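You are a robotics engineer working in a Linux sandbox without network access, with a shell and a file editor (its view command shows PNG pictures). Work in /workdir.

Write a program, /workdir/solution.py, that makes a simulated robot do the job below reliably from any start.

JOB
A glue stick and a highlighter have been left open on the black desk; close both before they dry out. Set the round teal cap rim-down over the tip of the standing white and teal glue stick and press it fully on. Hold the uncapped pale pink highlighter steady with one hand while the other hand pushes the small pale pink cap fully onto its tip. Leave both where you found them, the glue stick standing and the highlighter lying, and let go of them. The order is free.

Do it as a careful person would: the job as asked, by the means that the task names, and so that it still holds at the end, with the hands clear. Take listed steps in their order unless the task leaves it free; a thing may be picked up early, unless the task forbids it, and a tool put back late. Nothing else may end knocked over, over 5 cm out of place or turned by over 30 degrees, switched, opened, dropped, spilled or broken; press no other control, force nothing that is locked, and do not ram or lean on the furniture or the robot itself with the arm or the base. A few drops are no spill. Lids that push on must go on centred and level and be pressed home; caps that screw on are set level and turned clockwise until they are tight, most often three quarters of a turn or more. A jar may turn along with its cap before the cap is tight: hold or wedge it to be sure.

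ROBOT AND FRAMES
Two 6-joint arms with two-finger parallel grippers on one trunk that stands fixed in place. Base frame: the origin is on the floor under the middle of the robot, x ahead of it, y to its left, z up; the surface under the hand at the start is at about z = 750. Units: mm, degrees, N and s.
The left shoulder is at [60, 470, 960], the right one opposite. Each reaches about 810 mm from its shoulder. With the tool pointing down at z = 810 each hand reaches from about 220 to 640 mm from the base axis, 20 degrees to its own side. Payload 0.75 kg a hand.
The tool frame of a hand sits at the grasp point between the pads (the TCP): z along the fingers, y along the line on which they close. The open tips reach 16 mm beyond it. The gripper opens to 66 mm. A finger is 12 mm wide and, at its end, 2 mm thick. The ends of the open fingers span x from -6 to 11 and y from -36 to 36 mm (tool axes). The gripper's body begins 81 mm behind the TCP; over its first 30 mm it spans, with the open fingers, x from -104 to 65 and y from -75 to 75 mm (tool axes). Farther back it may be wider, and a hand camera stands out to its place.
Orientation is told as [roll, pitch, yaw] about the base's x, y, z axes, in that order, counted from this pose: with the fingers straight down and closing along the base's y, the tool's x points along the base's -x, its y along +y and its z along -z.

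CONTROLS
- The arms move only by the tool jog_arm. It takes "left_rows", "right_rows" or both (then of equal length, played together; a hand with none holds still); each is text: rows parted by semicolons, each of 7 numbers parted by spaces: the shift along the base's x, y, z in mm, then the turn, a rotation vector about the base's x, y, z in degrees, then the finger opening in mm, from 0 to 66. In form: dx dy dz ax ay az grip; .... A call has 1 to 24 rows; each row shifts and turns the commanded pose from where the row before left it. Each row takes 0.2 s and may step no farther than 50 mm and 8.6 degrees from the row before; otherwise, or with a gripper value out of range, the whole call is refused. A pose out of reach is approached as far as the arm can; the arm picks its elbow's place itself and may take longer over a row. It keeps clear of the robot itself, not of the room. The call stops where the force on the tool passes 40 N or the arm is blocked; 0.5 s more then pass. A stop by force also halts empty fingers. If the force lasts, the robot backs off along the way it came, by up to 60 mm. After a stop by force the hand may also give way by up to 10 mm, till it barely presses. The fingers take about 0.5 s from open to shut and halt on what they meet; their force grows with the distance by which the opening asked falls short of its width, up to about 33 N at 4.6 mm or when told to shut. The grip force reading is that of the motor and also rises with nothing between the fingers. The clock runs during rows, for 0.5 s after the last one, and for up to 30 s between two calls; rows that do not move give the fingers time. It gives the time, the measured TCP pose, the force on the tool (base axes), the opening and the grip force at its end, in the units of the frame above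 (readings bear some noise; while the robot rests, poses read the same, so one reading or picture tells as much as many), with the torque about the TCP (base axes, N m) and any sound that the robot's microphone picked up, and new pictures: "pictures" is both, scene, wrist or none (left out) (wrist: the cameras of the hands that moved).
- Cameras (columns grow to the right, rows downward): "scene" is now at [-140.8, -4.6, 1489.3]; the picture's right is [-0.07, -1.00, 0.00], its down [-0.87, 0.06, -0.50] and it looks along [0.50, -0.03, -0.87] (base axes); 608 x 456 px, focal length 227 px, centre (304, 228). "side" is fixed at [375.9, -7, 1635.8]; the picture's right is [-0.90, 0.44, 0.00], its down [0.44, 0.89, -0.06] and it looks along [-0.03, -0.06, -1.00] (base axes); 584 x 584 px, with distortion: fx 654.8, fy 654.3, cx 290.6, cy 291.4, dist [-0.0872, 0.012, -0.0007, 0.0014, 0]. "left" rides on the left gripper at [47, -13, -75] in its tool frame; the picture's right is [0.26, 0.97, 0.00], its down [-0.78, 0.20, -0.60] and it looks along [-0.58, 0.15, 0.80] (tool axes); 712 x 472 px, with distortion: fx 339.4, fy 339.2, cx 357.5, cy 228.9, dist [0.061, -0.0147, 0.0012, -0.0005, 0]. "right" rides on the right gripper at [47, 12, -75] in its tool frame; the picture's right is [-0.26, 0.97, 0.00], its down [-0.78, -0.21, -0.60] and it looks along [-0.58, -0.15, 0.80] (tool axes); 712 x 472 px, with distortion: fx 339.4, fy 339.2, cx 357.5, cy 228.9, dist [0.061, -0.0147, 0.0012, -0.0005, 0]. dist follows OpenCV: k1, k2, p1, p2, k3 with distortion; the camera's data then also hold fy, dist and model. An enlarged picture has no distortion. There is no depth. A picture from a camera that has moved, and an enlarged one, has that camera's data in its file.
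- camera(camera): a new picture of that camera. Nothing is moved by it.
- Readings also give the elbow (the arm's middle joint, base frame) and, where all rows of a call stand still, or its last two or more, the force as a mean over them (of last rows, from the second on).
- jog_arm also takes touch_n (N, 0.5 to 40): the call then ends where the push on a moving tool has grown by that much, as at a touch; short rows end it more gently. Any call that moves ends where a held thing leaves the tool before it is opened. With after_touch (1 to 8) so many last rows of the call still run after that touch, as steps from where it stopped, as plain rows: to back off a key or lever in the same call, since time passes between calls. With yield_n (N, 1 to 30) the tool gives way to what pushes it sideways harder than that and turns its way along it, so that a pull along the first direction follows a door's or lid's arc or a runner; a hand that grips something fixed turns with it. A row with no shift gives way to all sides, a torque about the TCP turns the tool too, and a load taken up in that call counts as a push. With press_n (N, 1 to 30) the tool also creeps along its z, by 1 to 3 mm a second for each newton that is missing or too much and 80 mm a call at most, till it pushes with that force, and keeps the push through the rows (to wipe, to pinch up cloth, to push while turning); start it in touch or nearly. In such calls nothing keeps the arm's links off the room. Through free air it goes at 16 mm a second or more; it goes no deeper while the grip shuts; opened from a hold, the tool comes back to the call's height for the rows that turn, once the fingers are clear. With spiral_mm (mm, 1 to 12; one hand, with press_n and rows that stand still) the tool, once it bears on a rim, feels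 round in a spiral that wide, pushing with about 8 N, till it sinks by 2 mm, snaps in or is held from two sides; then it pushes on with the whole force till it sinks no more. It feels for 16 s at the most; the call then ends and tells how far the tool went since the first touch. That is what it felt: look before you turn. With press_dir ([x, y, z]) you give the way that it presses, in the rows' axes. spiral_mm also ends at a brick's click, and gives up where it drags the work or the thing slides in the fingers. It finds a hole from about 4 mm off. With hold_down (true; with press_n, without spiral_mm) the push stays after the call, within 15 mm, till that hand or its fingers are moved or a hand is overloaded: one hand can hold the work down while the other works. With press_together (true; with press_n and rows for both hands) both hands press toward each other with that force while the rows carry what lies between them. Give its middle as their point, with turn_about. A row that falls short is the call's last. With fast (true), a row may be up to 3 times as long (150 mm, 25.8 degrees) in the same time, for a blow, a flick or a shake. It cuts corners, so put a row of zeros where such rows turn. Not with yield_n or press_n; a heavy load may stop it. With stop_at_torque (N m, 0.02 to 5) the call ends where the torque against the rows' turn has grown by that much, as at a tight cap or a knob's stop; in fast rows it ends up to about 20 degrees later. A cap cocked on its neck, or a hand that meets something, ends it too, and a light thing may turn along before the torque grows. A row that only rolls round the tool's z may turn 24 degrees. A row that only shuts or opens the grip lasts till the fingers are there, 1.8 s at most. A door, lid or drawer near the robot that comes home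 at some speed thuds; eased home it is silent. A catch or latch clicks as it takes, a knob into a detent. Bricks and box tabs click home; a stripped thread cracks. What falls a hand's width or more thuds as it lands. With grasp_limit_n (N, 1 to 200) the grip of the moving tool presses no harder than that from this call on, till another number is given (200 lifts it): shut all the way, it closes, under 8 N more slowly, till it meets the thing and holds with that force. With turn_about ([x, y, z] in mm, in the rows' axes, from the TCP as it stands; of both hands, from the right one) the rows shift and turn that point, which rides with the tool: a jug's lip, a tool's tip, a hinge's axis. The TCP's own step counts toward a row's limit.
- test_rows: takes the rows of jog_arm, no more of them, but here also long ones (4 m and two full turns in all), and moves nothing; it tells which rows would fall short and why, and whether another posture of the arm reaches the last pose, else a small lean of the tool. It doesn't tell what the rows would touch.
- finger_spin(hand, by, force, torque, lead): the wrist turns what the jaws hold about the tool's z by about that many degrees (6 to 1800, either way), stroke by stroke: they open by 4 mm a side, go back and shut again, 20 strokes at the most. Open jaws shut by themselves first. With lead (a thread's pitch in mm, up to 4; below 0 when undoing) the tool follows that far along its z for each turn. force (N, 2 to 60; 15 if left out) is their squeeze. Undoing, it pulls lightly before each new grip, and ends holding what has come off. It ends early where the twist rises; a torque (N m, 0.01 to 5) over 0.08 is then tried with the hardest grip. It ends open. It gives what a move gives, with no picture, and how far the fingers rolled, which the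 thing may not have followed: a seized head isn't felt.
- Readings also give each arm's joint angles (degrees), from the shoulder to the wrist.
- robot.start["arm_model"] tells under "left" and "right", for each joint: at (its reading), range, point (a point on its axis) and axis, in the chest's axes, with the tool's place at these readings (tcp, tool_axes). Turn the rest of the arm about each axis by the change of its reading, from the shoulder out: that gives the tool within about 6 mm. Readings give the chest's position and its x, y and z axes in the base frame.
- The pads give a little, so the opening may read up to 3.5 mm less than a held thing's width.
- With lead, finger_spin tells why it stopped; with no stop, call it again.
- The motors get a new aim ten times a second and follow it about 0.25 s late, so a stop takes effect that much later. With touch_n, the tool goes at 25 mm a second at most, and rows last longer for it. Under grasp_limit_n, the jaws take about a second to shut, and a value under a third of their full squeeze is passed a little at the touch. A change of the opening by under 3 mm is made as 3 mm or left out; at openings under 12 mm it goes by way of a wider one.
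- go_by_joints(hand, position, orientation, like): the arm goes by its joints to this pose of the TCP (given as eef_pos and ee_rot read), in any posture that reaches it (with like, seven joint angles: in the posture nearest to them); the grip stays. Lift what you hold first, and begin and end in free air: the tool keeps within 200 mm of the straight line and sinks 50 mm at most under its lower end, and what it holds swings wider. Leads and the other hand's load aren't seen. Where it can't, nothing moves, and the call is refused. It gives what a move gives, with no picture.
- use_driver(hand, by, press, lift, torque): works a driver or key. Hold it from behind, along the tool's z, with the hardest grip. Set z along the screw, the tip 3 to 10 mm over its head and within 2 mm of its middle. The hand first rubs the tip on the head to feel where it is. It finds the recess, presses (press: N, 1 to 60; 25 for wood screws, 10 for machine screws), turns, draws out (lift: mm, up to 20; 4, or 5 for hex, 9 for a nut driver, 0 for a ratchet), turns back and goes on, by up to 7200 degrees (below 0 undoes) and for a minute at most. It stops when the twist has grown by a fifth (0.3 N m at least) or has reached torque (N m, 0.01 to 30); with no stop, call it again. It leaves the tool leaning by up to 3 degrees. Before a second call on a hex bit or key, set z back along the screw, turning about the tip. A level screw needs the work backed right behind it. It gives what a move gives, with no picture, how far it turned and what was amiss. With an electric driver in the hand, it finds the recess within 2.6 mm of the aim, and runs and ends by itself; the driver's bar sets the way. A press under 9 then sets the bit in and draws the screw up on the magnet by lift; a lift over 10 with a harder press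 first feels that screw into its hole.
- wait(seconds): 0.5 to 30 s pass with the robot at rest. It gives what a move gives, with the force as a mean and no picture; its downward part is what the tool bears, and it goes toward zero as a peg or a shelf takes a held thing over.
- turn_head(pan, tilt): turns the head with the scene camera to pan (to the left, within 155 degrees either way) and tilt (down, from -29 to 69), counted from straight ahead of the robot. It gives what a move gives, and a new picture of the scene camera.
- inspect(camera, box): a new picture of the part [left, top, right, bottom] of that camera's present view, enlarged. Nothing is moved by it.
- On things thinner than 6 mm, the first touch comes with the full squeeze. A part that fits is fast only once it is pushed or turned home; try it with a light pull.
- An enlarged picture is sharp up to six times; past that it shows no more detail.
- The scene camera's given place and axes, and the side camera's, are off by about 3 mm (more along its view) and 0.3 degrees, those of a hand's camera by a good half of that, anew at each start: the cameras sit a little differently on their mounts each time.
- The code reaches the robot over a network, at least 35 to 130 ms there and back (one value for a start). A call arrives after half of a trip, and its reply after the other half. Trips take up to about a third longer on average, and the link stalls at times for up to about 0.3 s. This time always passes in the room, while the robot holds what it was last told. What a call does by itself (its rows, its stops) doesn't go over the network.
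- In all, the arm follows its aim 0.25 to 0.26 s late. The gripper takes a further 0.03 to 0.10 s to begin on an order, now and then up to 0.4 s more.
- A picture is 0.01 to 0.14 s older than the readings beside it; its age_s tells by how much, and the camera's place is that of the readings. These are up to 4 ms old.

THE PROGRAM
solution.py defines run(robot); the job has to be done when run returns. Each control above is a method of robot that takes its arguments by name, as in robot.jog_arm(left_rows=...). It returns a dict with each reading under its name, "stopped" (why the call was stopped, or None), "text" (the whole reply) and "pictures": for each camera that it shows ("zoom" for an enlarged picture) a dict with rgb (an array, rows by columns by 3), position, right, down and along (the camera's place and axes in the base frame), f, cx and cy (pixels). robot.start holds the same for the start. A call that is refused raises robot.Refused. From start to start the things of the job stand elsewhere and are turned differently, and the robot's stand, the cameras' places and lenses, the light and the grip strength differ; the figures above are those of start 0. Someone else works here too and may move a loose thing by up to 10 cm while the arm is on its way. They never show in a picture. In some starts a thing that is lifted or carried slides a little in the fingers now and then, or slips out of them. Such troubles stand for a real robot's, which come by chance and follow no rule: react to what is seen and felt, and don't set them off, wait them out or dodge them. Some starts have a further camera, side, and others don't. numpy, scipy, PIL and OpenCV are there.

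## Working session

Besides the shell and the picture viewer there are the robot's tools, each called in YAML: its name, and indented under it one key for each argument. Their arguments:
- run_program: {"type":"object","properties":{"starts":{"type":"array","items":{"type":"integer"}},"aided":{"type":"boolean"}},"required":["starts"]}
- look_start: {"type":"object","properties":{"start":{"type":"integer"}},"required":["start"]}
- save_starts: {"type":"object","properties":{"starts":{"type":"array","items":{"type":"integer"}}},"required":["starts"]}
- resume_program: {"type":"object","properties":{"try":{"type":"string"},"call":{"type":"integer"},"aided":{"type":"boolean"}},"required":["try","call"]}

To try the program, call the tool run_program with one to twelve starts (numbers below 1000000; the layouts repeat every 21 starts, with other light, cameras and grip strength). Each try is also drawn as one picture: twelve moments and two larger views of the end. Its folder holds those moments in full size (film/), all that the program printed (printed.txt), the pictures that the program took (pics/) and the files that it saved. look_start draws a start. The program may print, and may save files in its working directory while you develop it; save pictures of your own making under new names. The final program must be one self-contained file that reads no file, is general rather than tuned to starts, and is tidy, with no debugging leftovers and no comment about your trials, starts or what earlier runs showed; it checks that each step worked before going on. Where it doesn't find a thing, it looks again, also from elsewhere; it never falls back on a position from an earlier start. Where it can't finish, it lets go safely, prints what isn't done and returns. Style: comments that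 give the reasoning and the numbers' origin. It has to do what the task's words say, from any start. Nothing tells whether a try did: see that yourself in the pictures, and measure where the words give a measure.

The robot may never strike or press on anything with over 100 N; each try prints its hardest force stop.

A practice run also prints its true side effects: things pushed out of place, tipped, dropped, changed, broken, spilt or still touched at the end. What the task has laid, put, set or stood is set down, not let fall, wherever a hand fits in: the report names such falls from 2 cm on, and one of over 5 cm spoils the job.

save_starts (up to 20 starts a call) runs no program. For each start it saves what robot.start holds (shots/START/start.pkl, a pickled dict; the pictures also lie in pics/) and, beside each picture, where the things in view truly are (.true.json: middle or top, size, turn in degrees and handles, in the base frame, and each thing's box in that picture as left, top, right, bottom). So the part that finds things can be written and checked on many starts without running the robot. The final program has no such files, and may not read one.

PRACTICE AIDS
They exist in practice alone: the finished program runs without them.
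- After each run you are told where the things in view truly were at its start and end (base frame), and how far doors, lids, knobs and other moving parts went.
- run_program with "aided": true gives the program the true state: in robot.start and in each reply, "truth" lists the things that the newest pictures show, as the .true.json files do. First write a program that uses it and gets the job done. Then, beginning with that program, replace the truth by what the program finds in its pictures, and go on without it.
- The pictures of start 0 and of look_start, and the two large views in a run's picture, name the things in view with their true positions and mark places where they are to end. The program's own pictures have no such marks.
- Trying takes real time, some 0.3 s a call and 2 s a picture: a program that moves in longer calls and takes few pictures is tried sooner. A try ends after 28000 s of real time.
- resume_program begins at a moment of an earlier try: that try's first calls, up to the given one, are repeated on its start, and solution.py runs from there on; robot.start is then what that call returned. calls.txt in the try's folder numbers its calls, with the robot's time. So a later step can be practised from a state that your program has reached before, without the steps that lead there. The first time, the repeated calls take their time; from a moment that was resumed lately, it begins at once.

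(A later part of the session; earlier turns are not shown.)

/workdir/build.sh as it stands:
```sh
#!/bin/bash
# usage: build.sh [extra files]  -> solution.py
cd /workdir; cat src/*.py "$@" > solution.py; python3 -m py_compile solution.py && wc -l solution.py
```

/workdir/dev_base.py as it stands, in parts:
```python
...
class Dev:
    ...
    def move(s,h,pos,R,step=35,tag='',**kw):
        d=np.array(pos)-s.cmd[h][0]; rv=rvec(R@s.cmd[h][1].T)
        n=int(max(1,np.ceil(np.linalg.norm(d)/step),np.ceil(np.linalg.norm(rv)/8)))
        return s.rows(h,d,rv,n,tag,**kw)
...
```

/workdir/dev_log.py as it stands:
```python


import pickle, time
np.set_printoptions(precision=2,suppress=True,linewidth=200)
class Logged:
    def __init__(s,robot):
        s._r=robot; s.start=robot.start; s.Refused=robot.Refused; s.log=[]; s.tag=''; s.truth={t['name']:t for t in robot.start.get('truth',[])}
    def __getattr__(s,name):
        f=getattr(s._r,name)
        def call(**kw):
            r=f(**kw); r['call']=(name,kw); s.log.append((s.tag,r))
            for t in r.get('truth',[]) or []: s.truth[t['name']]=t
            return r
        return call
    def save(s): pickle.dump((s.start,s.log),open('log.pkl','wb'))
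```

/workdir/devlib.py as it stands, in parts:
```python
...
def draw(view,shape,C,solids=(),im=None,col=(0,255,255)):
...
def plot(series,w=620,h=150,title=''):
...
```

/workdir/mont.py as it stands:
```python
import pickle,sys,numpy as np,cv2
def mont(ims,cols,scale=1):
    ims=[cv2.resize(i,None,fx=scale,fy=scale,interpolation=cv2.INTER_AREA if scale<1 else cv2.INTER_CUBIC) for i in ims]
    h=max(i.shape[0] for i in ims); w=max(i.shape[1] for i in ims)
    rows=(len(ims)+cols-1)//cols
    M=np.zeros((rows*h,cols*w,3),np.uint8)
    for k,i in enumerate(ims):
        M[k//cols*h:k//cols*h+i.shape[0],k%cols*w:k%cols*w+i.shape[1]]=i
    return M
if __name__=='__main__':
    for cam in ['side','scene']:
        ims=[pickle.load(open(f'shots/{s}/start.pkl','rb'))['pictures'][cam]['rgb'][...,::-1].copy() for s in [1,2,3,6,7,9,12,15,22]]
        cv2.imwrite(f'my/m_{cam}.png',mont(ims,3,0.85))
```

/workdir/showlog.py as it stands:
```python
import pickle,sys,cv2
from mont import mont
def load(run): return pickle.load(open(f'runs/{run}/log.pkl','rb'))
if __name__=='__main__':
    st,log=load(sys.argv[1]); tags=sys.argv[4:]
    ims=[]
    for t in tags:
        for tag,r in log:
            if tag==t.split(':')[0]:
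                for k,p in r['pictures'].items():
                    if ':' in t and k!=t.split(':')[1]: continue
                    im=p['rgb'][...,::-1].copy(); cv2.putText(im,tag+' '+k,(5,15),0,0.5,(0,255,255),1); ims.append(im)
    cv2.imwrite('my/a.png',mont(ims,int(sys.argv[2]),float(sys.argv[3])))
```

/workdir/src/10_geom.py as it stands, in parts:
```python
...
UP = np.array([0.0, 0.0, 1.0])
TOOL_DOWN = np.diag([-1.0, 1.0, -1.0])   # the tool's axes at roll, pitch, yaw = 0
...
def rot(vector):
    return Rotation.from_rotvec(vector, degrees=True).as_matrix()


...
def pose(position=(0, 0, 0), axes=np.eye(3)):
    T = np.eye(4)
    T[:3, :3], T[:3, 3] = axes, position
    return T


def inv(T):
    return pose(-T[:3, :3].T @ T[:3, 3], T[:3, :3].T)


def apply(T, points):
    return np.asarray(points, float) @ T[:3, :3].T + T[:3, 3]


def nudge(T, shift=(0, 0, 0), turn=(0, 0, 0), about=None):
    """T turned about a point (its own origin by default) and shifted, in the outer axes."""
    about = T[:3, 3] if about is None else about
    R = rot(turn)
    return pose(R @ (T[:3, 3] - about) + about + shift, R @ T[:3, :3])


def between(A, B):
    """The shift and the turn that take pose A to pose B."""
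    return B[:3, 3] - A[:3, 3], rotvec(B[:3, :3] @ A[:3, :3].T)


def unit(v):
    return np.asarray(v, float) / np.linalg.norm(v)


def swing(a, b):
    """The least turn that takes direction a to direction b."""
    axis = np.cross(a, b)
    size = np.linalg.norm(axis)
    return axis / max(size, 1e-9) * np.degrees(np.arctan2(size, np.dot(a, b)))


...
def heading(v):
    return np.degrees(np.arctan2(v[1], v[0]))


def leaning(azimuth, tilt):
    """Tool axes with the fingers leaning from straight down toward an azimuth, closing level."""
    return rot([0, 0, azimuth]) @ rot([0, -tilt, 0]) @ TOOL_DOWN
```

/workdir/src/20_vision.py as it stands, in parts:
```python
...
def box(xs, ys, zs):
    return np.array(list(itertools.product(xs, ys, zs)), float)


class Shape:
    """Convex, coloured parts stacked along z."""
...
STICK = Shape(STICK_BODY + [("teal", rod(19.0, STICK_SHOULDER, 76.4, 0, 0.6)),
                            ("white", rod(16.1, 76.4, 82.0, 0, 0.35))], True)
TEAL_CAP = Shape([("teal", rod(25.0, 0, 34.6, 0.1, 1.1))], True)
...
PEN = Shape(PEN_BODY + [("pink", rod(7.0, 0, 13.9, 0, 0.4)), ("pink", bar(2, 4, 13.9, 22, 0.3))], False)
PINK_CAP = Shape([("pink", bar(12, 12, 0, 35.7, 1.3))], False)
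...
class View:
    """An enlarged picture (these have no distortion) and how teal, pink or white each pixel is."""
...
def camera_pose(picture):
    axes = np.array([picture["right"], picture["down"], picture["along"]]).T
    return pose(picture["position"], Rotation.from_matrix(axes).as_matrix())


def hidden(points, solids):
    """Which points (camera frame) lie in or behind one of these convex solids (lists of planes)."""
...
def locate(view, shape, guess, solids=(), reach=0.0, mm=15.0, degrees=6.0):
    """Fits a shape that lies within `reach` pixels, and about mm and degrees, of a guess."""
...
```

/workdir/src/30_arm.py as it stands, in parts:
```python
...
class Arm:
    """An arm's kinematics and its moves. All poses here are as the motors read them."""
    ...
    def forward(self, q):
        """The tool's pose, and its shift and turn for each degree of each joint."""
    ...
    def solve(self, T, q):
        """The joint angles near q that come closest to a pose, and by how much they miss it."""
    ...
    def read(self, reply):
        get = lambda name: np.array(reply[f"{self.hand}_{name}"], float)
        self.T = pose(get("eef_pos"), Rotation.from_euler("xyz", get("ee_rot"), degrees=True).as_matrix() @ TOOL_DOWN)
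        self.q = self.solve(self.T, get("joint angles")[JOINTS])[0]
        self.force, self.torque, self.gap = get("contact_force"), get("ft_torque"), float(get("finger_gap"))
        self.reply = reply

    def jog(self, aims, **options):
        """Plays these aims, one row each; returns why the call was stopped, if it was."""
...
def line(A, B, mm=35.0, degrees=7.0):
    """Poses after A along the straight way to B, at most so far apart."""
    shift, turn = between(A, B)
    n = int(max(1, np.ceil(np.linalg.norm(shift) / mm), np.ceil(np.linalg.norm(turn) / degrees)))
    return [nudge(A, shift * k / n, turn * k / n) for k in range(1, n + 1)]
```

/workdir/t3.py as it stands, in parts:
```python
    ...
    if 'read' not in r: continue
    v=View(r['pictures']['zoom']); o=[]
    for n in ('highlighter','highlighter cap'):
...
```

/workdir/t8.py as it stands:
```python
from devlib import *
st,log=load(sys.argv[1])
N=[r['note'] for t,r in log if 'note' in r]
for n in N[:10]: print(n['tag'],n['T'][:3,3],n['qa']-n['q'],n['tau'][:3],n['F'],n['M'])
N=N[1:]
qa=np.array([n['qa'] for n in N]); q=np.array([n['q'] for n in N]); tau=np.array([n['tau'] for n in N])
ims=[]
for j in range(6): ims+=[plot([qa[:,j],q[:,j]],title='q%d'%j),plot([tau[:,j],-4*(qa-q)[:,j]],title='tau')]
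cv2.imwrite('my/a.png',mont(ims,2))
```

View /workdir/my/a.png

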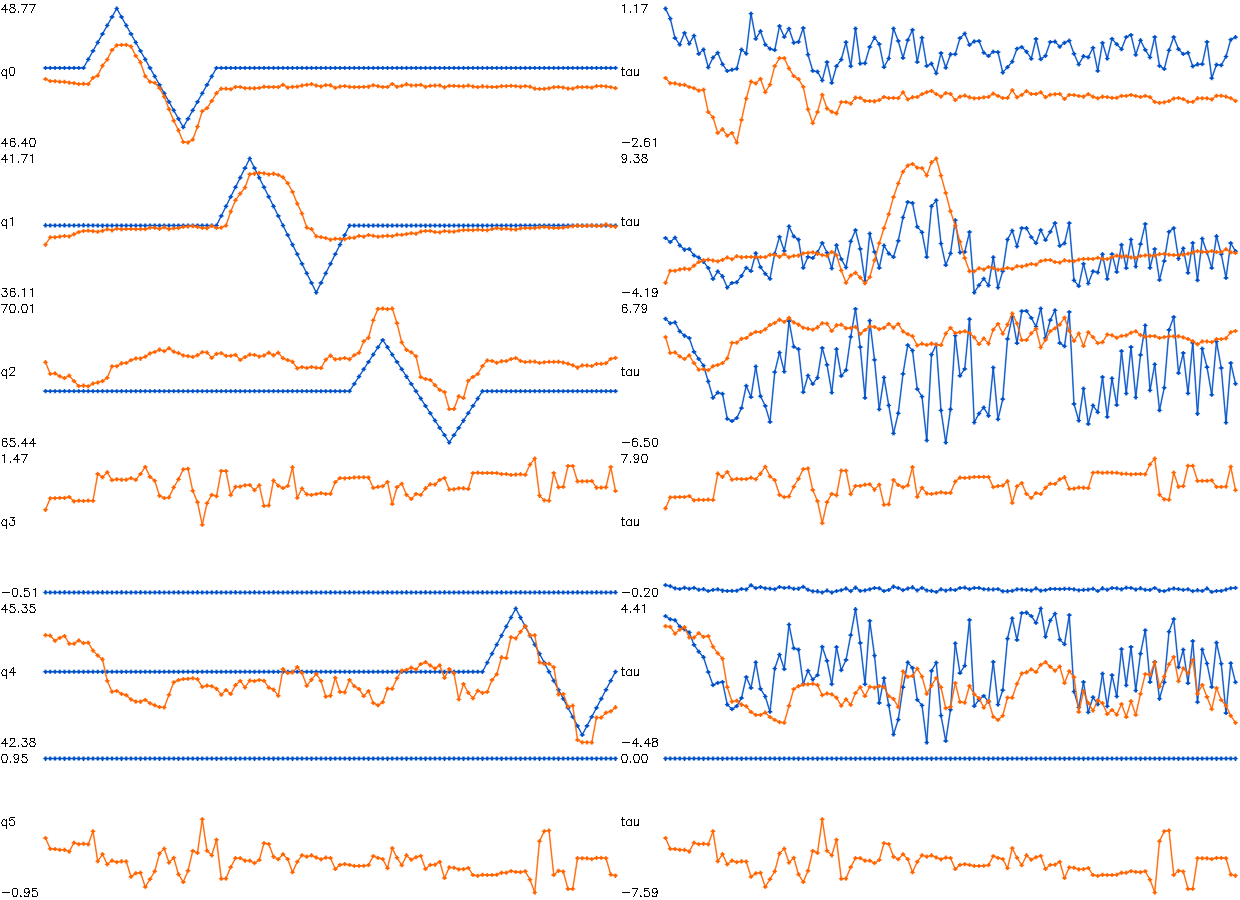

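```bash
cd /workdir && cat > exp.py <<'EOF'
def run(robot):
    R=Logged(robot); L=Arm(R,'left'); A=Arm(R,'right'); rng=np.random.default_rng(0)
    def note(tag,a):
        qa=a.solve(a.aim,a.q)[0]; J=a.forward(a.q)[1]
        tau=J[:3].T@a.force*180/np.pi/1000
        a.reply['note']=dict(tag=tag,qa=qa,q=a.q.copy(),tau=tau,aim=a.aim,T=a.T,F=a.force,M=a.torque,t=a.reply['clock'])
    try:
        L.jog(line(L.aim,pose([300,300,1000],leaning(0,0))))
        A.jog([A.aim]); note('still',A)
        A.jog(line(A.aim,pose([480,-10,900],leaning(47,30)))); note('go',A)
        for i in range(5):
            A.read(R.wait(seconds=6)); note('wait',A)
        for i in range(20):
            A.jog([nudge(A.aim,[0,0,0.002*(-1)**i])]); note('tiny',A)
        for i in range(20):
            A.jog([nudge(A.aim,[0,0,0.2*(-1)**i])]); note('small',A)
        for i in range(20):
            A.jog([nudge(A.aim,[0,0,1.5*(-1)**i])]); note('mm',A)
        for i in range(30):
            A.jog([nudge(A.aim,[0.1,0.1,0])]); note('ramp',A)
        for i in range(20):
            A.jog([nudge(A.aim,[0,0,1.5*(-1)**i])]*4); note('mm+still',A)
    finally: R.save()
EOF
./build.sh dev_log.py exp.py
```

```text
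435 solution.py
```

run_program:
  starts: [0]
  aided: true

```text
start 0: the program ran to its end; ended at 134 s after 118 calls; force stops 0; side effects: none; picture: runs/010_start0/film.png
truly, at the start (base frame, mm): glue stick middle [494.0, -74.0, 791.0], turned 92.0 degrees; highlighter middle [364.0, -116.0, 756.0], turned -45.0 degrees; glue stick cap middle [523.0, 42.0, 767.0], turned -135.0 degrees; highlighter cap middle [417.0, -106.0, 768.0], turned -135.0 degrees; review notepad middle [478.0, -340.0, 752.0], turned -134.0 degrees; bead bracelet middle [556.0, -236.0, 755.0], turned -135.0 degrees; chilli sticker sheet middle [402.0, -430.0, 750.0], its own corners [[381.0, -324.0, 750.0], [295.0, -413.0, 751.0], [424.0, -537.0, 750.0], [510.0, -448.0, 750.0]], 100% lying open; flower ruler middle [548.0, -302.0, 751.0], turned -134.0 degrees
truly, at the end (base frame, mm): glue stick middle [494.0, -74.0, 791.0], turned 92.0 degrees; highlighter middle [364.0, -116.0, 756.0], turned -45.0 degrees; glue stick cap middle [523.0, 42.0, 767.0], turned -135.0 degrees; highlighter cap middle [417.0, -106.0, 768.0], turned -135.0 degrees; blossom note pack middle [662.0, -140.0, 751.0], turned -135.0 degrees; reading sticker middle [610.0, -194.0, 750.0], turned -135.0 degrees; bead bracelet middle [556.0, -236.0, 755.0], turned -135.0 degrees; torn sticker middle [719.0, -51.0, 750.0], turned -123.0 degrees; coffee sticker middle [705.0, -181.0, 751.0], turned -135.0 degrees; library card sticker middle [648.0, -239.0, 750.0], turned -135.0 degrees; bouquet sticker middle [608.0, -277.0, 750.0], turned -135.0 degrees; flower ruler middle [548.0, -302.0, 751.0], turned -134.0 degrees; box lid middle [834.0, 7.0, 847.0], turned -135.0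 degrees; review notepad middle [478.0, -340.0, 752.0], turned -134.0 degrees; potion sticker middle [702.0, -256.0, 750.0], turned -135.0 degrees; love sticker middle [739.0, -219.0, 750.0], turned -135.0 degrees
```

```bash
cd /workdir && python3 t8.py 010_start0
```

```text
still [ 307.1 -176.8 1106.3] [ 0.04  0.02 -0.03 -0.14  0.02  0.01] [ 0.19 -0.31 -0.63] [0.6 1.5 1.4] [-0.1  -0.07 -0.03]
go [475.1 -13.6 900.6] [ 0.1   0.67 -0.69 -0.94 -1.18  0.76] [1.17 1.33 5.76] [-16.4 -15.2   0. ] [-0.39  0.24  0.  ]
wait [477.5 -11.7 900.9] [ 0.19  0.42 -0.42 -1.15 -0.5   0.99] [ 0.41 -1.05  1.44] [-6.9 -6.6  2.6] [-0.3   0.18  0.03]
wait [478.  -11.7 900.4] [ 0.23  0.32 -0.33 -1.18 -0.49  1.04] [ 0.71 -0.55  1.05] [-5.1 -3.9  1.5] [-0.17  0.12  0.02]
wait [478.2 -11.7 899.6] [ 0.27  0.24 -0.34 -1.27 -0.39  1.06] [ 0.09 -0.95  0.48] [-3.4 -3.5  2. ] [-0.14  0.05 -0.02]
wait [478.4 -11.6 898.9] [ 0.28  0.1  -0.19 -1.28 -0.5   1.07] [ 0.13 -0.78  0.51] [-3.2 -3.2  1.7] [-0.07  0.05 -0.02]
wait [478.5 -11.5 898.2] [ 0.28  0.02 -0.19 -1.28 -0.42  1.07] [ 0.1  -0.34  0.56] [-2.5 -2.5  0.9] [-0.03  0.   -0.03]
tiny [478.5 -11.5 898.2] [ 0.28  0.02 -0.19 -1.28 -0.42  1.07] [ 0.64 -0.84  0.66] [-4.4 -3.3  1.9] [-0.04  0.   -0.01]
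tiny [478.5 -11.5 898.1] [ 0.28  0.01 -0.2  -1.28 -0.41  1.07] [ 0.81 -0.4   0.55] [-3.4 -1.8  1. ] [-0.05  0.03 -0.02]
tiny [478.5 -11.5 898. ] [ 0.28  0.01 -0.21 -1.28 -0.39  1.07] [ 0.45 -0.65  0.37] [-2.9 -2.1  1.4] [-0.02 -0.01  0.02]
```

View /workdir/my/a.png

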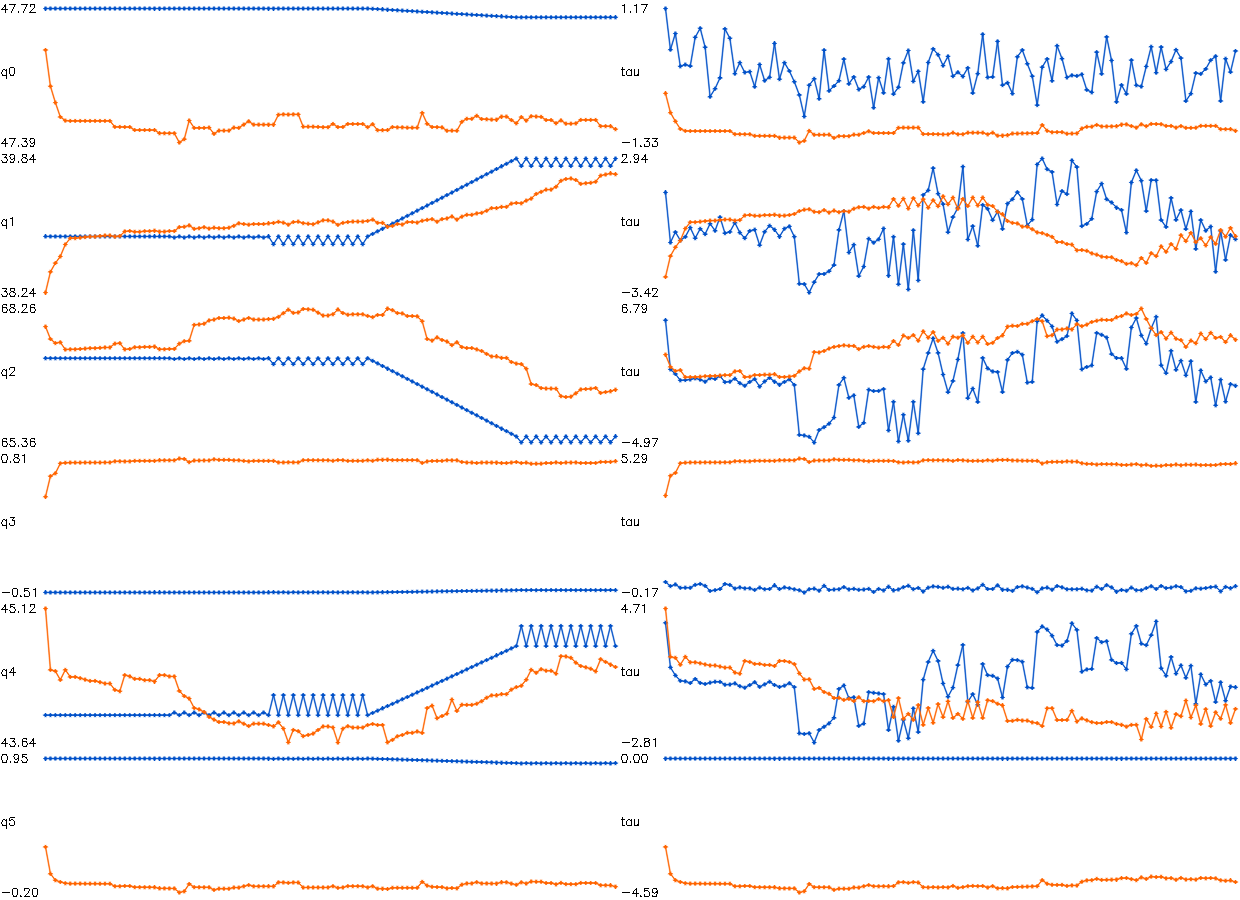

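```bash
cd /workdir && cat > t9.py <<'EOF'
from devlib import *
st,log=load('009_start0')
class Rb: start=st
A=Arm(Rb,'right')
N=[r['note'] for t,r in log if 'note' in r][1:]
u=unit([np.cos(np.radians(47.6)),np.sin(np.radians(47.6)),0]); v=np.cross(UP,u)
X=np.array([[n['F']@u,n['F'][2],n['M']@v,n['F']@v,n['M']@u,n['M'][2],1] for n in N]); lag=np.array([n['qa']-n['q'] for n in N])
for j,cols in ((1,[0,1,2,6]),(2,[0,1,2,6]),(4,[0,1,2,6]),(0,[3,4,5,6]),(3,[3,4,5,6]),(5,[3,4,5,6])):
    c=np.linalg.lstsq(X[:,cols],lag[:,j],rcond=None)[0]; print(j,np.round(c,4).tolist(),'resid',np.std(lag[:,j]-X[:,cols]@c).round(3),'of',lag[:,j].std().round(3))
J=A.forward(N[0]['q'])[1]
for j in range(6): print(j,'lever',np.round([J[:3,j]@u*0.0573,J[2,j]*0.0573,J[3:,j]@v,J[:3,j]@v*0.0573,J[3:,j]@u,J[5,j]],3).tolist())
T=N[0]['T']; print(T[:3,2]@u,T[2,2])
ims=[plot([X[:,k]],title=t) for k,t in enumerate(['Fu','Fz','Mv','Fv','Mu','Mz'])]
cv2.imwrite('my/a.png',mont(ims,2))
print(np.corrcoef(X[:,:3].T))
EOF
python3 t9.py
```

```text
1 [-0.035, 0.2242, -0.449, -0.2286] resid 0.166 of 0.701
2 [-0.0034, 0.0072, 0.3015, -1.0414] resid 0.263 of 0.279
4 [0.0251, 0.0501, -0.9667, 0.3183] resid 0.244 of 0.39
0 [-0.0668, 0.0176, -0.0398, 0.3288] resid 0.076 of 0.087
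3 [-0.0474, 0.1354, 0.591, -1.5765] resid 0.164 of 0.167
5 [0.0582, -0.1989, -0.9774, 1.4624] resid 0.171 of 0.177
0 lever [-0.001, 0.0, 0.0, 0.617, 0.0, 1.0]
1 lever [-0.06, -0.617, 1.0, 0.0, 0.001, 0.0]
2 lever [-0.259, -0.385, 1.0, 0.0, 0.001, -0.0]
3 lever [0.001, 0.002, -0.001, 0.141, 0.96, -0.28]
4 lever [-0.175, -0.097, 1.0, 0.002, 0.005, 0.012]
5 lever [-0.0, -0.0, 0.008, 0.0, 0.484, -0.875]
0.4848615921441161 -0.8745544339736768
[[1.   0.19 0.45]
 [0.19 1.   0.46]
 [0.45 0.46 1.  ]]
```

View /workdir/my/a.png

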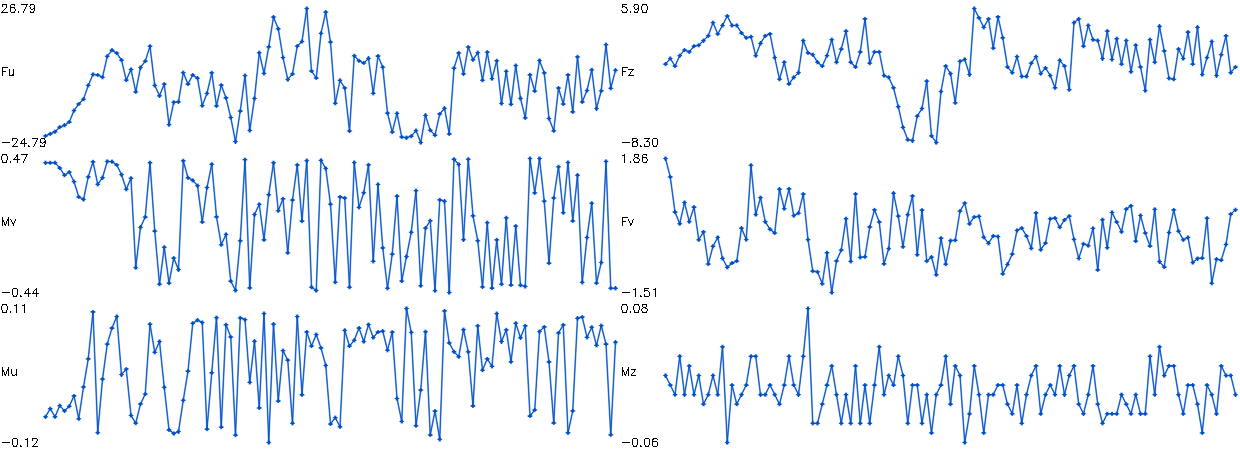

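```bash
cd /workdir && cat > src/30_arm.py <<'EOF'


# ---------------------------------------------------------------- one arm

JOINTS = [0, 1, 3, 4, 5, 6]      # the readings list a seventh joint that these arms lack
# Degrees by which a joint's aim must lead it before friction lets it follow (measured; taken a
# little short, so that a move falls short rather than overshoots).
PLAY = np.array([0.18, 1.1, 0.22, 0.12, 0.2, 0.08])


def line(A, B, mm=30.0, degrees=6.0):
    """Poses after A along the straight way to B, at most so far apart."""
    shift, turn = between(A, B)
    n = int(max(1, np.ceil(np.linalg.norm(shift) / mm), np.ceil(np.linalg.norm(turn) / degrees)))
    return [nudge(A, shift * k / n, turn * k / n) for k in range(1, n + 1)]


class Arm:
    """An arm's kinematics and moves. Its joints truly stand `offset` from what the motors read."""

    def __init__(self, robot, hand):
        self.robot, self.hand = robot, hand
        model, chest = robot.start["arm_model"][hand], np.array(robot.start["chest position"])
        self.rest, self.range, self.points, self.axes = (
            np.array(model[key], float)[JOINTS] for key in ("at", "range", "point", "axis"))
        self.points += chest
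        self.axes /= np.linalg.norm(self.axes, axis=1)[:, None]
        self.rest_pose = pose(model["tcp"] + chest, Rotation.from_matrix(np.transpose(model["tool_axes"])).as_matrix())
        self.offset, self.play = np.zeros(6), np.zeros(6)
        self.read(robot.start)
        self.aim, self.opening = self.reading, 66.0
        self.sag = np.zeros(3), np.zeros(3)      # from where the tool rests to its aim, play apart
        self.lens = robot.start["pictures"][hand]
        self.mount = inv(self.reading) @ camera_pose(self.lens)

    def forward(self, q):
        """The tool's pose, and its shift and turn for each degree of each joint."""
        T, axes, points = np.eye(4), [], []
        for R, axis, point in zip(rot(self.axes * (q - self.rest)[:, None]), self.axes, self.points):
            axes.append(T[:3, :3] @ axis)
            points.append(apply(T, point))
            T = T @ pose(point - R @ point, R)
        T = T @ self.rest_pose
        return T, np.c_[np.radians(np.cross(axes, T[:3, 3] - points)), axes].T

    def solve(self, T, q):
        """The joint angles near q that come closest to a pose, and by how much they miss it."""
        weight = np.repeat([1.0, 3.0], 3)
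        for _ in range(40):
            at, J = self.forward(q)
            miss, J = np.r_[between(at, T)] * weight, J * weight[:, None]
            step = np.linalg.solve(J.T @ J + 0.01 * np.eye(6), J.T @ miss)
            if abs(step).max() < 1e-3:
                break
            q = np.clip(q + step * min(1, 15 / abs(step).max()), *self.range.T)
        return q, np.linalg.norm(miss)

    @property
    def T(self):
        """Where the tool truly is, as far as is known."""
        return self.forward(self.q + self.offset)[0]

    def read(self, reply):
        def get(name):
            return np.array(reply[f"{self.hand}_{name}"], float)

        axes = Rotation.from_euler("xyz", get("ee_rot"), degrees=True).as_matrix() @ TOOL_DOWN
        self.reading = pose(get("eef_pos"), axes)
        self.q = self.solve(self.reading, get("joint angles")[JOINTS])[0]
        self.force, self.gap, self.reply = get("contact_force"), float(get("finger_gap")), reply

    def jog(self, aims, **options):
        """Plays rows through these aims. Returns whether they ran to their end."""
        aims = [T for A, B in zip([self.aim] + aims, aims) for T in line(A, B, 49, 8.4)]
        for k in range(0, len(aims), 24):
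            rows = []
            for aim in aims[k:k + 24]:
                rows.append(" ".join(f"{v:.3f}" for v in np.r_[between(self.aim, aim) + (self.opening,)]))
                self.aim = aim
            self.read(self.robot.jog_arm(**{f"{self.hand}_rows": ";".join(rows)}, **options))
            if self.reply["stopped"]:      # a stop takes the aim back to where the tool is
                self.aim, self.play = self.reading, np.zeros(6)
                return False
        return True

    def follow(self, path, lead=0.0):
        """Goes through true poses, each joint's aim leading by its play, and by `lead` degrees."""
        q, play, aims = self.q, self.play, []
        for T in path:
            step = self.solve(T, q + self.offset)[0] - self.offset - q
            q, play = q + step, np.clip(play + 6 * step, -PLAY, PLAY)
            aims.append(nudge(self.forward(q + play + lead)[0], *self.sag))
        if not self.jog(aims):
            return False
        self.play = np.clip(play + q - self.q, -PLAY, PLAY)
        return True

    def go(self, T, within=3.0, mm=30.0, tries=5):
        """Moves straight through free air, and again till the tool is within so many mm."""
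        for _ in range(tries):
            if not self.follow(line(self.T, T, mm)):
                return False
            self.sag = between(self.forward(self.q + self.play)[0], self.aim)
            shift, turn = between(self.T, T)
            # Height is the coarsest of an arm's moves, and matters least.
            if np.linalg.norm(np.r_[shift * [1, 1, 0.5], turn * 0.5]) < within:
                break
        return True

    def grip(self, opening):
        self.opening = opening
        self.jog([self.aim])

    def fingers(self, margin=0.0):
        """The corners of the two fingers in the tool's frame, as measured in the hand's pictures."""
        m, y = margin, self.gap / 2
        one = np.vstack([box((-2 - m, 9 + m), (y, y + 2 + m), (16 + m,)),
                         box((-25 - m, 32 + m), (y, y + 14 + m), (-60,))])
        return [one, one * [1, -1, 1]]
EOF
cat > src/40_world.py <<'EOF'


# ---------------------------------------------------------------- where hands and things truly are

DESK = 750.0
# How far each joint may truly stand from its reading, in degrees; the wrist is the loosest.
OFFSET_SPREAD = np.array([2.0, 1.5, 1.5, 4.0, 3.0, 4.0])


def carry(arm_to_point):
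    """What a shift and turn at one point come to at another point of the same body."""
    A = np.eye(6)
    A[:3, 3:] = np.radians(np.cross(np.eye(3), arm_to_point)).T
    return A


def both(R):
    return np.kron(np.eye(2), R)


class Thing:
    """A shape with its pose in the room, or, while a hand has it, in that hand's frame."""

    def __init__(self, name, shape, slot):
        self.name, self.shape, self.slot = name, shape, slot
        self.place, self.holder = None, None

    @property
    def T(self):
        return self.holder.T @ self.place if self.holder else self.place


class World:
    """A Kalman filter on the arms' offsets, the head camera's error and the things' poses."""

    def __init__(self, robot):
        self.robot = robot
        self.arms = {hand: Arm(robot, hand) for hand in ("left", "right")}
        slots = [slice(k, k + 6) for k in range(0, 42, 6)]
        self.slot = dict(zip(("left", "right", "scene"), slots))
        self.things = self.stick, self.teal_cap, self.pen, self.pink_cap = [Thing(*v) for v in zip(
            ("glue stick", "teal cap", "highlighter", "pink cap"), (STICK, TEAL_CAP, PEN, PINK_CAP), slots[3:])]
        self.P = np.diag(np.r_[OFFSET_SPREAD, OFFSET_SPREAD, 3, 3, 3, 0.3, 0.3, 0.3, np.ones(24)] ** 2)
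        self.head_error, self.head_lens = np.zeros(6), robot.start["pictures"]["scene"]
        self.seen_at = {hand: arm.q for hand, arm in self.arms.items()}

    def put(self, thing, T, spread):
        """Starts anew on a thing's pose in the room."""
        thing.place, thing.holder = T, None
        self.P[thing.slot], self.P[:, thing.slot] = 0, 0
        self.loosen(thing, spread)

    def loosen(self, thing, spread):
        self.P[thing.slot, thing.slot] += np.diag(np.square(spread, dtype=float))

    def change_frame(self, thing, holder):
        """Hands a thing over from the room to a hand, or back (holder None)."""
        arm, T = holder or thing.holder, thing.T
        self.drift(arm)
        F = np.eye(42)
        F[thing.slot] = self.thing_rows(thing)
        if holder:
            F[thing.slot] = both(arm.T[:3, :3].T) @ (F[thing.slot] - self.camera_rows(arm.hand, T[:3, 3]))
        self.P = F @ self.P @ F.T
        thing.place, thing.holder = inv(arm.T) @ T if holder else T, holder

    def drift(self, arm):
        """Posture and slack change the offsets a little with every move."""
        moved = abs(arm.q - self.seen_at[arm.hand])
        spread = np.minimum(0.02 * moved + 0.015 * moved.max(), 1.0) + np.minimum(0.3 * moved, 0.08) + 0.02
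        slot = self.slot[arm.hand]
        self.P[slot, slot] += np.diag(spread ** 2)
        self.seen_at[arm.hand] = arm.q

    def camera(self, name):
        if name == "scene":
            return nudge(camera_pose(self.head_lens), self.head_error[:3], self.head_error[3:])
        return self.arms[name].T @ self.arms[name].mount

    def camera_rows(self, name, point):
        """How the filter's errors move a point that rides with a camera."""
        rows = np.zeros((6, 42))
        if name == "scene":
            T, J = self.camera(name), np.eye(6)
        else:
            T, J = self.arms[name].forward(self.arms[name].q + self.arms[name].offset)
        rows[:, self.slot[name]] = carry(point - T[:3, 3]) @ J
        return rows

    def thing_rows(self, thing):
        """How the filter's errors move a thing."""
        rows = self.camera_rows(thing.holder.hand, thing.T[:3, 3]) if thing.holder else np.zeros((6, 42))
        rows[:, thing.slot] = both(thing.holder.T[:3, :3]) if thing.holder else np.eye(6)
        return rows

    def update(self, H, miss, noise, gate=np.inf):
        """Takes in a measurement, unless it lies more than `gate` standard deviations off."""
        S = H @ self.P @ H.T + noise
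        if miss @ np.linalg.solve(S, miss) > gate ** 2:
            return False
        gain = self.P @ H.T @ np.linalg.inv(S)
        self.P -= gain @ S @ gain.T
        self.P = (self.P + self.P.T) / 2
        x = gain @ miss
        self.head_error += x[self.slot["scene"]]
        for hand, arm in self.arms.items():
            arm.offset = arm.offset + x[self.slot[hand]]
        for thing in self.things:
            if thing.place is not None:
                thing.place = nudge(thing.place, *x[thing.slot].reshape(2, 3))
        return True

    def doubt(self, name, thing):
        """How uncertain a thing's middle and its turn are as seen from a camera: mm, degrees."""
        middle = apply(thing.T, thing.shape.middle)
        H = carry(middle - thing.T[:3, 3]) @ self.thing_rows(thing) - self.camera_rows(name, middle)
        S = H @ self.P @ H.T
        across = np.eye(3) - np.outer(thing.T[:3, 2], thing.T[:3, 2]) * thing.shape.is_round
        return np.sqrt([np.linalg.eigvalsh(M)[-1] for M in (S[:3, :3], across @ S[3:, 3:] @ across)])

    def picture(self, name, points, margin):
        """An enlarged picture of these points of the room, with a margin in mm."""
        lens = self.head_lens if name == "scene" else self.arms[name].lens
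        size = np.array(lens["rgb"].shape[1::-1])
        p = apply(inv(self.camera(name)), points)
        depth = np.maximum(p[:, 2:], 30)
        u = np.clip(p[:, :2] / depth, -1.3, 1.3)
        u *= 1 + lens.get("dist", [0])[0] * (u ** 2).sum(1, keepdims=True)
        u, room = u * lens["f"] + [lens["cx"], lens["cy"]], margin / depth * lens["f"]
        low, high = np.clip((u - room).min(0), 0, size), np.clip((u + room).max(0), 0, size)
        half = size * np.clip(((high - low) / size).max(), 1 / 6, 1) / 2     # sharp up to six times
        middle = np.clip((low + high) / 2, half, size - half)
        corners = [int(v) for v in np.r_[middle - half, middle + half]]
        view = View(self.robot.inspect(camera=name, box=corners)["pictures"]["zoom"])
        if name != "scene":      # the arm may have crept since its last reading
            arm = self.arms[name]
            arm.q = arm.solve(view.T @ inv(arm.mount), arm.q)[0]
        return view

    def solids(self, name, thing):
        """What may hide a thing from a camera: the fingers and the other things."""
        to_camera = inv(self.camera(name))
        bodies = [apply(arm.T, finger) for arm in self.arms.values() for finger in arm.fingers(0.7)]
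        bodies += [apply(other.T, corners) for other in self.things if other is not thing and other.place is not None
                   for _, corners in other.shape.parts]
        return [ConvexHull(apply(to_camera, corners)).equations for corners in bodies]

    def measure(self, name, view, thing, gate=6.0):
        """Looks for a thing in a picture about where it is expected, and takes in what is found."""
        camera = self.camera(name)
        guess = inv(camera) @ thing.T
        mm, degrees = self.doubt(name, thing)
        reach = min((3 * mm + 2) / max(apply(guess, thing.shape.middle)[2], 50), 0.35) * view.f
        fit = locate(view, thing.shape, guess, self.solids(name, thing), reach, 3 * mm + 3, min(2 * degrees + 2, 7))
        self.note(name, view, thing, guess, fit)
        if fit.share < 0.6 or fit.count < 25:
            return False
        found = camera @ fit.C
        miss = np.r_[between(thing.T, found)]
        # Beyond the fit's own scatter: 0.5 % of the distance from the shapes' sizes, and a part
        # of the miss, since the filter takes turns to be small.
        sight = found[:3, 3] - camera[:3, 3]
        noise = both(camera[:3, :3]) @ fit.cov @ both(camera[:3, :3].T)
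        noise += np.diag(np.repeat([0.1 + 0.04 * np.linalg.norm(miss[:3]), 0.3 + 0.04 * np.linalg.norm(miss[3:])], 3) ** 2)
        noise[:3, :3] += np.outer(sight, sight) * 0.005 ** 2
        return self.update(self.thing_rows(thing) - self.camera_rows(name, found[:3, 3]), miss, noise, gate)

    def note(self, *args):
        pass

    def look(self, name, things, points=None, margin=5.0):
        """One picture of some things (or of given points on them); returns those that were found."""
        for arm in self.arms.values():
            self.drift(arm)
        if points is None:
            points = np.vstack([apply(thing.T, thing.shape.bounds) for thing in things])
        view = self.picture(name, points, margin + 2.5 * max(self.doubt(name, thing)[0] for thing in things))
        return [thing for thing in things if self.measure(name, view, thing)]
EOF
cat >> dev_log.py <<'EOF'
def true_pose(t):
    c=np.array(t['centre'])
    if t['name']=='highlighter':
        R=rot([0,0,t['yaw']+90])@rot([0,90,0]); return pose(c+R[:,2]*53.5,R)
    return pose([c[0],c[1],750],rot([0,0,t['yaw']]))
TN={'glue stick':'glue stick','teal cap':'glue stick cap','highlighter':'highlighter','pink cap':'highlighter cap'}
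def dev_note(self,name,view,thing,guess,fit):
    R=self.robot; r=R.log[-1][1]; so=self.solids(name,thing)
    r.setdefault('fits',[]).append(dict(thing=thing.name,cam=name,shape=thing.shape.parts,guess=guess,C=fit.C,share=fit.share,count=fit.count,solids=so,cov=fit.cov))
    s,t=between(guess,fit.C); sd=np.sqrt(np.diag(fit.cov)) if fit.cov is not None else 0
    print('   #%d %s %-11s share %.2f n %d miss'%(len(R.log),name[0],thing.name,fit.share,fit.count),s,t,'doubt',self.doubt(name,thing),'sd',sd)
World.note=dev_note
def from_truth(W):
    for t in W.things:
        W.put(t,true_pose(W.robot.truth[TN[t.name]]),[3,3,0.5,0.1,0.1,3])
EOF
cat > exp.py <<'EOF'
def run(robot):
    R=Logged(robot); W=World(R); L,A=W.arms['left'],W.arms['right']; from_truth(W)
    def say(tag,goal=None):
        print(tag,'#%d'%len(R.log),'t',A.reply['clock'],A.T[:3,3],'err',np.r_[between(goal,A.T)] if goal is not None else '','off',A.offset,'F',A.force,'gap',A.gap,'q',A.q,A.reply['stopped'] or '')
    try:
        L.go(pose([300,300,1000],leaning(0,0)),10)
        cap,stick=W.teal_cap,W.stick
        az=heading(cap.T[:3,3]-A.points[1]); Rg=leaning(az,42)
        def grasp(back=0,up=0): return pose(cap.T[:3,3]+[0,0,22+up]-Rg@[3,0,4+back],Rg)
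        for b,u in ((60,80),(45,30),(28,8)):
            g=grasp(b,u); A.go(g,1); say('hover',g); W.look('right',[cap])
        A.grip(45)
        for i in range(2):
            g=grasp(); A.go(g,0.7,6); say('at',g); W.look('right',[cap])
        say('at',grasp())
        A.grip(0); say('shut'); W.change_frame(cap,A); W.loosen(cap,[1,2,1,2,2,2]); W.look('right',[cap]); print(cap.place)
        g=nudge(A.T,[0,0,110]); A.go(g,3,15); say('lift',g); W.loosen(cap,[.3,.3,.3,1,1,1]); W.look('right',[cap]); print(cap.place)
        az=heading(stick.T[:3,3]-A.points[1])
        def over(h):
            T=pose(A.T[:3,3],leaning(az,42)); C=T@cap.place
            T=nudge(T,turn=swing(C[:3,2],stick.T[:3,2])); C=T@cap.place
            return nudge(T,apply(stick.T,[0,0,h])-C[:3,3])
        for h in (110,96,89,88):
            g=over(h); A.go(g,0.6,30 if h>100 else 6); say('over',g); W.look('right',[stick,cap],np.vstack([apply(stick.T,stick.shape.bounds),apply(cap.T,cap.shape.bounds)]))
            print('REL',np.r_[between(np.eye(4),inv(pose(stick.T[:3,3]))@cap.T)][:3],cap.T[:3,2])
    finally:
        R.save(); pickle.dump(dict(P=W.P,arms={h:{k:v for k,v in vars(a).items() if k not in('robot','reply')} for h,a in W.arms.items()},things=[(t.place,t.holder and t.holder.hand) for t in W.things]),open('state.pkl','wb'))
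EOF
./build.sh dev_log.py exp.py
cat > showfits.py <<'EOF'
from devlib import *
# usage: showfits.py RUN cols scale n n n ...   (call numbers; none = all)
st,log=load(sys.argv[1]); want=[int(v) for v in sys.argv[4:]]; ims=[]
for k,(tag,r) in enumerate(log,1):
    if want and k not in want: continue
    for cam,p in r['pictures'].items():
        im=p['rgb'][...,::-1].copy()
        if 'fits' in r:
            v=View(p)
            for f in r['fits']:
                sh=Shape(f['shape'],False); im=draw(v,sh,f['C'],f['solids'],im)
            if '-m' in __import__('os').environ.get('OPT',''):
                g=np.stack(np.meshgrid(np.arange(0,v.size[0],8),np.arange(0,v.size[1],8)),-1).reshape(-1,2)
                P=np.c_[(g-v.centre)/v.f,np.ones(len(g))]*400
                for u in g[hidden(P,r['fits'][0]['solids'][:4])]: im[u[1],u[0]]=(255,255,0)
        cv2.putText(im,'#%d '%k+' '.join('%.2f'%f['share'] for f in r.get('fits',[])),(5,22),0,0.8,(0,255,255),2); ims.append(im)
cv2.imwrite('my/a.png',mont(ims,int(sys.argv[2]),float(sys.argv[3])))
EOF
```

```text
683 solution.py
```

run_program:
  starts: [0]
  aided: true

```text
start 0: the program ran to its end; ended at 45 s after 53 calls; force stops 0; side effects: glue stick/cap is still touched; picture: runs/011_start0/film.png
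truly, at the start (base frame, mm): glue stick middle [494.0, -74.0, 791.0], turned 92.0 degrees; highlighter middle [364.0, -116.0, 756.0], turned -45.0 degrees; glue stick cap middle [523.0, 42.0, 767.0], turned -135.0 degrees; highlighter cap middle [417.0, -106.0, 768.0], turned -135.0 degrees; review notepad middle [478.0, -340.0, 752.0], turned -134.0 degrees; bead bracelet middle [556.0, -236.0, 755.0], turned -135.0 degrees; chilli sticker sheet middle [402.0, -430.0, 750.0], its own corners [[381.0, -324.0, 750.0], [295.0, -413.0, 751.0], [424.0, -537.0, 750.0], [510.0, -448.0, 750.0]], 100% lying open; flower ruler middle [548.0, -302.0, 751.0], turned -134.0 degrees
truly, at the end (base frame, mm): glue stick middle [494.0, -74.0, 791.0], turned 92.0 degrees; highlighter middle [364.0, -116.0, 756.0], turned -45.0 degrees; glue stick cap middle [495.0, -74.0, 854.0], turned -137.0 degrees; highlighter cap middle [417.0, -106.0, 768.0], turned -135.0 degrees; blossom note pack middle [662.0, -140.0, 751.0], turned -135.0 degrees; reading sticker middle [610.0, -194.0, 750.0], turned -135.0 degrees; bead bracelet middle [556.0, -236.0, 755.0], turned -135.0 degrees; library card sticker middle [648.0, -239.0, 750.0], turned -135.0 degrees; torn sticker middle [719.0, -51.0, 750.0], turned -123.0 degrees; bouquet sticker middle [608.0, -277.0, 750.0], turned -135.0 degrees; flower ruler middle [548.0, -302.0, 751.0], turned -134.0 degrees; coffee sticker middle [705.0, -181.0, 751.0], turned -135.0 degrees; review notepad middle [478.0, -340.0, 752.0], turned -134.0 degrees; potion sticker middle [702.0, -256.0, 750.0], turned -135.0 degrees; love sticker middle [739.0, -219.0, 750.0], turned -135.0 degrees; dark rose sticker middle [576.0, -384.0, 750.0], turned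 -135.0 degrees
0 t 27.5 [523.85  40.12 887.35] err [ 1.28  1.25  2.82 -0.12 -0.09  0.2 ] off [ 0.06  0.03 -0.34 -0.01  1.62  0.47] F [10.9 12.  -6.2] gap 23.7 q [47.71 49.26 55.26 -0.3  32.71 -0.37] 
   #31 r teal cap    share 0.61 n 117 miss [-0.28 -0.44  0.96] [ 0.67 -0.12 -0.54] doubt [0.85 1.61] sd [ 0.11  0.36  0.57 17.65 96.69 20.92]
[[ 0.75  0.03 -0.67 14.52]
 [ 0.04 -1.    0.   -0.79]
 [-0.67 -0.03 -0.75 20.53]
 [ 0.    0.    0.    1.  ]]
over #36 t 32.5 [491.31 -75.29 884.63] err [-0.1   0.07 -0.35 -0.26  0.25 -0.06] off [ 0.06  0.03 -0.34  0.02  1.63  0.44] F [-10.5 -11.3  -1.4] gap 23.7 q [42.42 29.09 93.17 -0.14 15.08 -0.18] 
   #37 r glue stick  share 0.84 n 100 miss [-0.59 -0.63 -0.94] [ 0.9   3.62 -1.59] doubt [17.36  2.07] sd [ 2.06  0.96  5.54 19.39 98.52 22.48]
   #37 r teal cap    share 0.68 n 124 miss [-0.23 -2.51  3.04] [ 7.05 -0.05 -1.  ] doubt [0.63 1.1 ] sd [  0.19   0.22   1.21  19.58 102.16  10.01]
REL [  0.93  -0.65 109.49] [0. 0. 1.]
over #42 t 37.8 [491.1  -75.04 870.57] err [-0.22  0.27 -0.42 -0.26 -0.1  -0.13] off [-0.01  0.04 -0.4   0.08  1.52  0.59] F [ 2.2  3.4 -8.4] gap 23.7 q [42.63 30.48 94.03 -1.54 12.72  0.98] 
   #43 r glue stick  share 0.81 n 173 miss [-0.02  0.07  0.08] [ 0.3   0.31 -0.01] doubt [2.42 0.87] sd [ 0.33  0.28  0.8  16.69 96.62 21.26]
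   #43 r teal cap    share 0.64 n 120 miss [-0.31 -1.42  0.32] [-0.74 -0.01  0.06] doubt [0.63 1.1 ] sd [ 0.15  0.5   0.73 17.43 96.52 22.88]
REL [-0.76 -0.68 94.71] [-0.01 -0.    1.  ]
over #46 t 40.8 [492.05 -74.93 863.72] err [ 0.14 -0.06 -0.72 -0.35  0.15  0.04] off [ 0.03  0.   -0.22 -0.16  1.21  0.77] F [-2.1 -2.1 -0.9] gap 23.7 q [42.42 31.5  93.26  0.11 13.38 -0.72] 
   #47 r glue stick  share 0.86 n 185 miss [0.11 0.05 0.43] [0.05 0.36 0.03] doubt [2.12 0.56] sd [ 0.25  0.34  0.52 16.68 96.23 22.72]
   #47 r teal cap    share 0.65 n 119 miss [-0.16 -0.85  0.25] [-0.71  0.2   0.14] doubt [0.56 0.95] sd [ 0.14  0.43  0.66 17.11 96.45 23.79]
REL [ 0.34 -0.69 87.69] [-0.  0.  1.]
over #52 t 45.3 [492.73 -74.91 864.01] err [ 0.64 -0.17  0.31 -0.08 -0.12  0.04] off [ 0.04 -0.02 -0.19 -0.29  1.25  0.85] F [2.2 2.6 5.1] gap 23.7 q [42.34 31.54 93.2   0.5  13.2  -1.1 ] 
   #53 r glue stick  share 0.85 n 175 miss [-0.23 -0.7  -0.49] [ 0.23  0.53 -0.07] doubt [0.81 0.4 ] sd [ 0.25  0.33  0.53 16.85 96.22 22.57]
   #53 r teal cap    share 0.67 n 119 miss [-0.11 -0.54  0.2 ] [-0.61  0.04  0.19] doubt [0.5  0.84] sd [ 0.13  0.42  0.67 17.01 96.31 23.93]
REL [ 1.03 -0.49 87.84] [-0. -0.  1.]
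```

```bash
cd /workdir && head -16 runs/011_start0/printed.txt | cut -c1-220; OPT=-m python3 showfits.py 011_start0 3 0.66
```

```text
hover #5 t 7.7 [494.9  12.3 901.3] err [-0.87  0.41 -0.27  0.05  0.06  0.4 ] off [0. 0. 0. 0. 0. 0.] F [15.8 17.7 -4.3] gap 66.0 q [47.86 39.   71.69  0.73 27.34 -0.94] 
   #6 r teal cap    share 0.00 n 0 miss [0. 0. 0.] [0. 0. 0.] doubt [33.9   4.77] sd 0
hover #9 t 10.9 [502.7  20.1 840.6] err [ 0.2   0.76  0.18 -0.17 -0.04 -0.11] off [0. 0. 0. 0. 0. 0.] F [-13.5 -17.1   0.7] gap 66.0 q [47.99 46.51 70.04 -0.69 21.59  0.67] 
   #10 r teal cap    share 0.95 n 163 miss [0.74 2.79 4.  ] [-0.37 -1.65  0.22] doubt [32.51  4.64] sd [ 0.18  0.78  1.31 17.65 97.04 21.44]
hover #15 t 15.5 [510.97  27.5  805.38] err [ 0.59 -0.55 -0.4  -0.06 -0.04  0.1 ] off [ 0.   -0.18  0.37  0.16  0.53  0.12] F [14.5 17.6 -9.4] gap 66.0 q [47.79 52.5  65.67  0.07 19.17 -0.55] 
   #16 r teal cap    share 0.95 n 207 miss [-0.67  0.28 -1.14] [-1.11 -3.54  0.8 ] doubt [4.71 1.09] sd [ 0.06  0.11  0.32 17.07 96.11 21.82]
at #19 t 19.1 [523.08  41.52 777.28] err [ 0.65  0.15  0.29  0.02  0.06 -0.23] off [ 0.06  0.04 -0.18  0.02  1.17  0.4 ] F [-18.6 -20.    4.7] gap 45.0 q [47.82 59.44 57.55 -0.3  20.06  0.04] 
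   #20 r teal cap    share 0.93 n 204 miss [-0.16 -0.2   0.49] [ 0.35  3.71 -0.79] doubt [5.6  0.91] sd [ 0.06  0.06  0.42 17.24 96.12 21.66]
at #25 t 23.1 [522.06  39.69 774.55] err [-0.41 -1.72 -2.42 -0.31  0.16 -0.26] off [ 0.07  0.   -0.23  0.01  1.36  0.42] F [-2.5 -4.  -6.3] gap 45.0 q [47.81 59.42 58.12 -0.67 19.7   0.3 ] 
   #26 r teal cap    share 0.85 n 203 miss [ 0.23  0.04 -0.24] [-0.74 -2.85  0.66] doubt [1.19 0.6 ] sd [ 0.05  0.06  0.41 16.86 96.1  22.04]
at #26 t 23.1 [522.48  38.86 774.05] err [ 0.11 -2.44 -2.93 -0.39  0.26 -0.34] off [ 0.06  0.04 -0.34 -0.03  1.54  0.49] F [-2.5 -4.  -6.3] gap 45.0 q [47.74 59.41 58.23 -0.58 19.62  0.19] 
shut #27 t 24.4 [522.32  39.71 774.99] err  off [ 0.06  0.04 -0.34 -0.03  1.54  0.49] F [ 5.5  6.3 -1. ] gap 23.7 q [47.81 59.41 58.03 -0.68 19.79  0.31] 
   #28 r teal cap    share 0.64 n 111 miss [-1.42  0.72  1.17] [-0.25 -0.09  0.17] doubt [2.11 2.05] sd [ 0.16  0.36  0.5  16.77 96.72 22.27]
[[ 0.75  0.04 -0.66 14.57]
 [ 0.04 -1.   -0.   -0.58]
 [-0.66 -0.03 -0.75 20.09]
```

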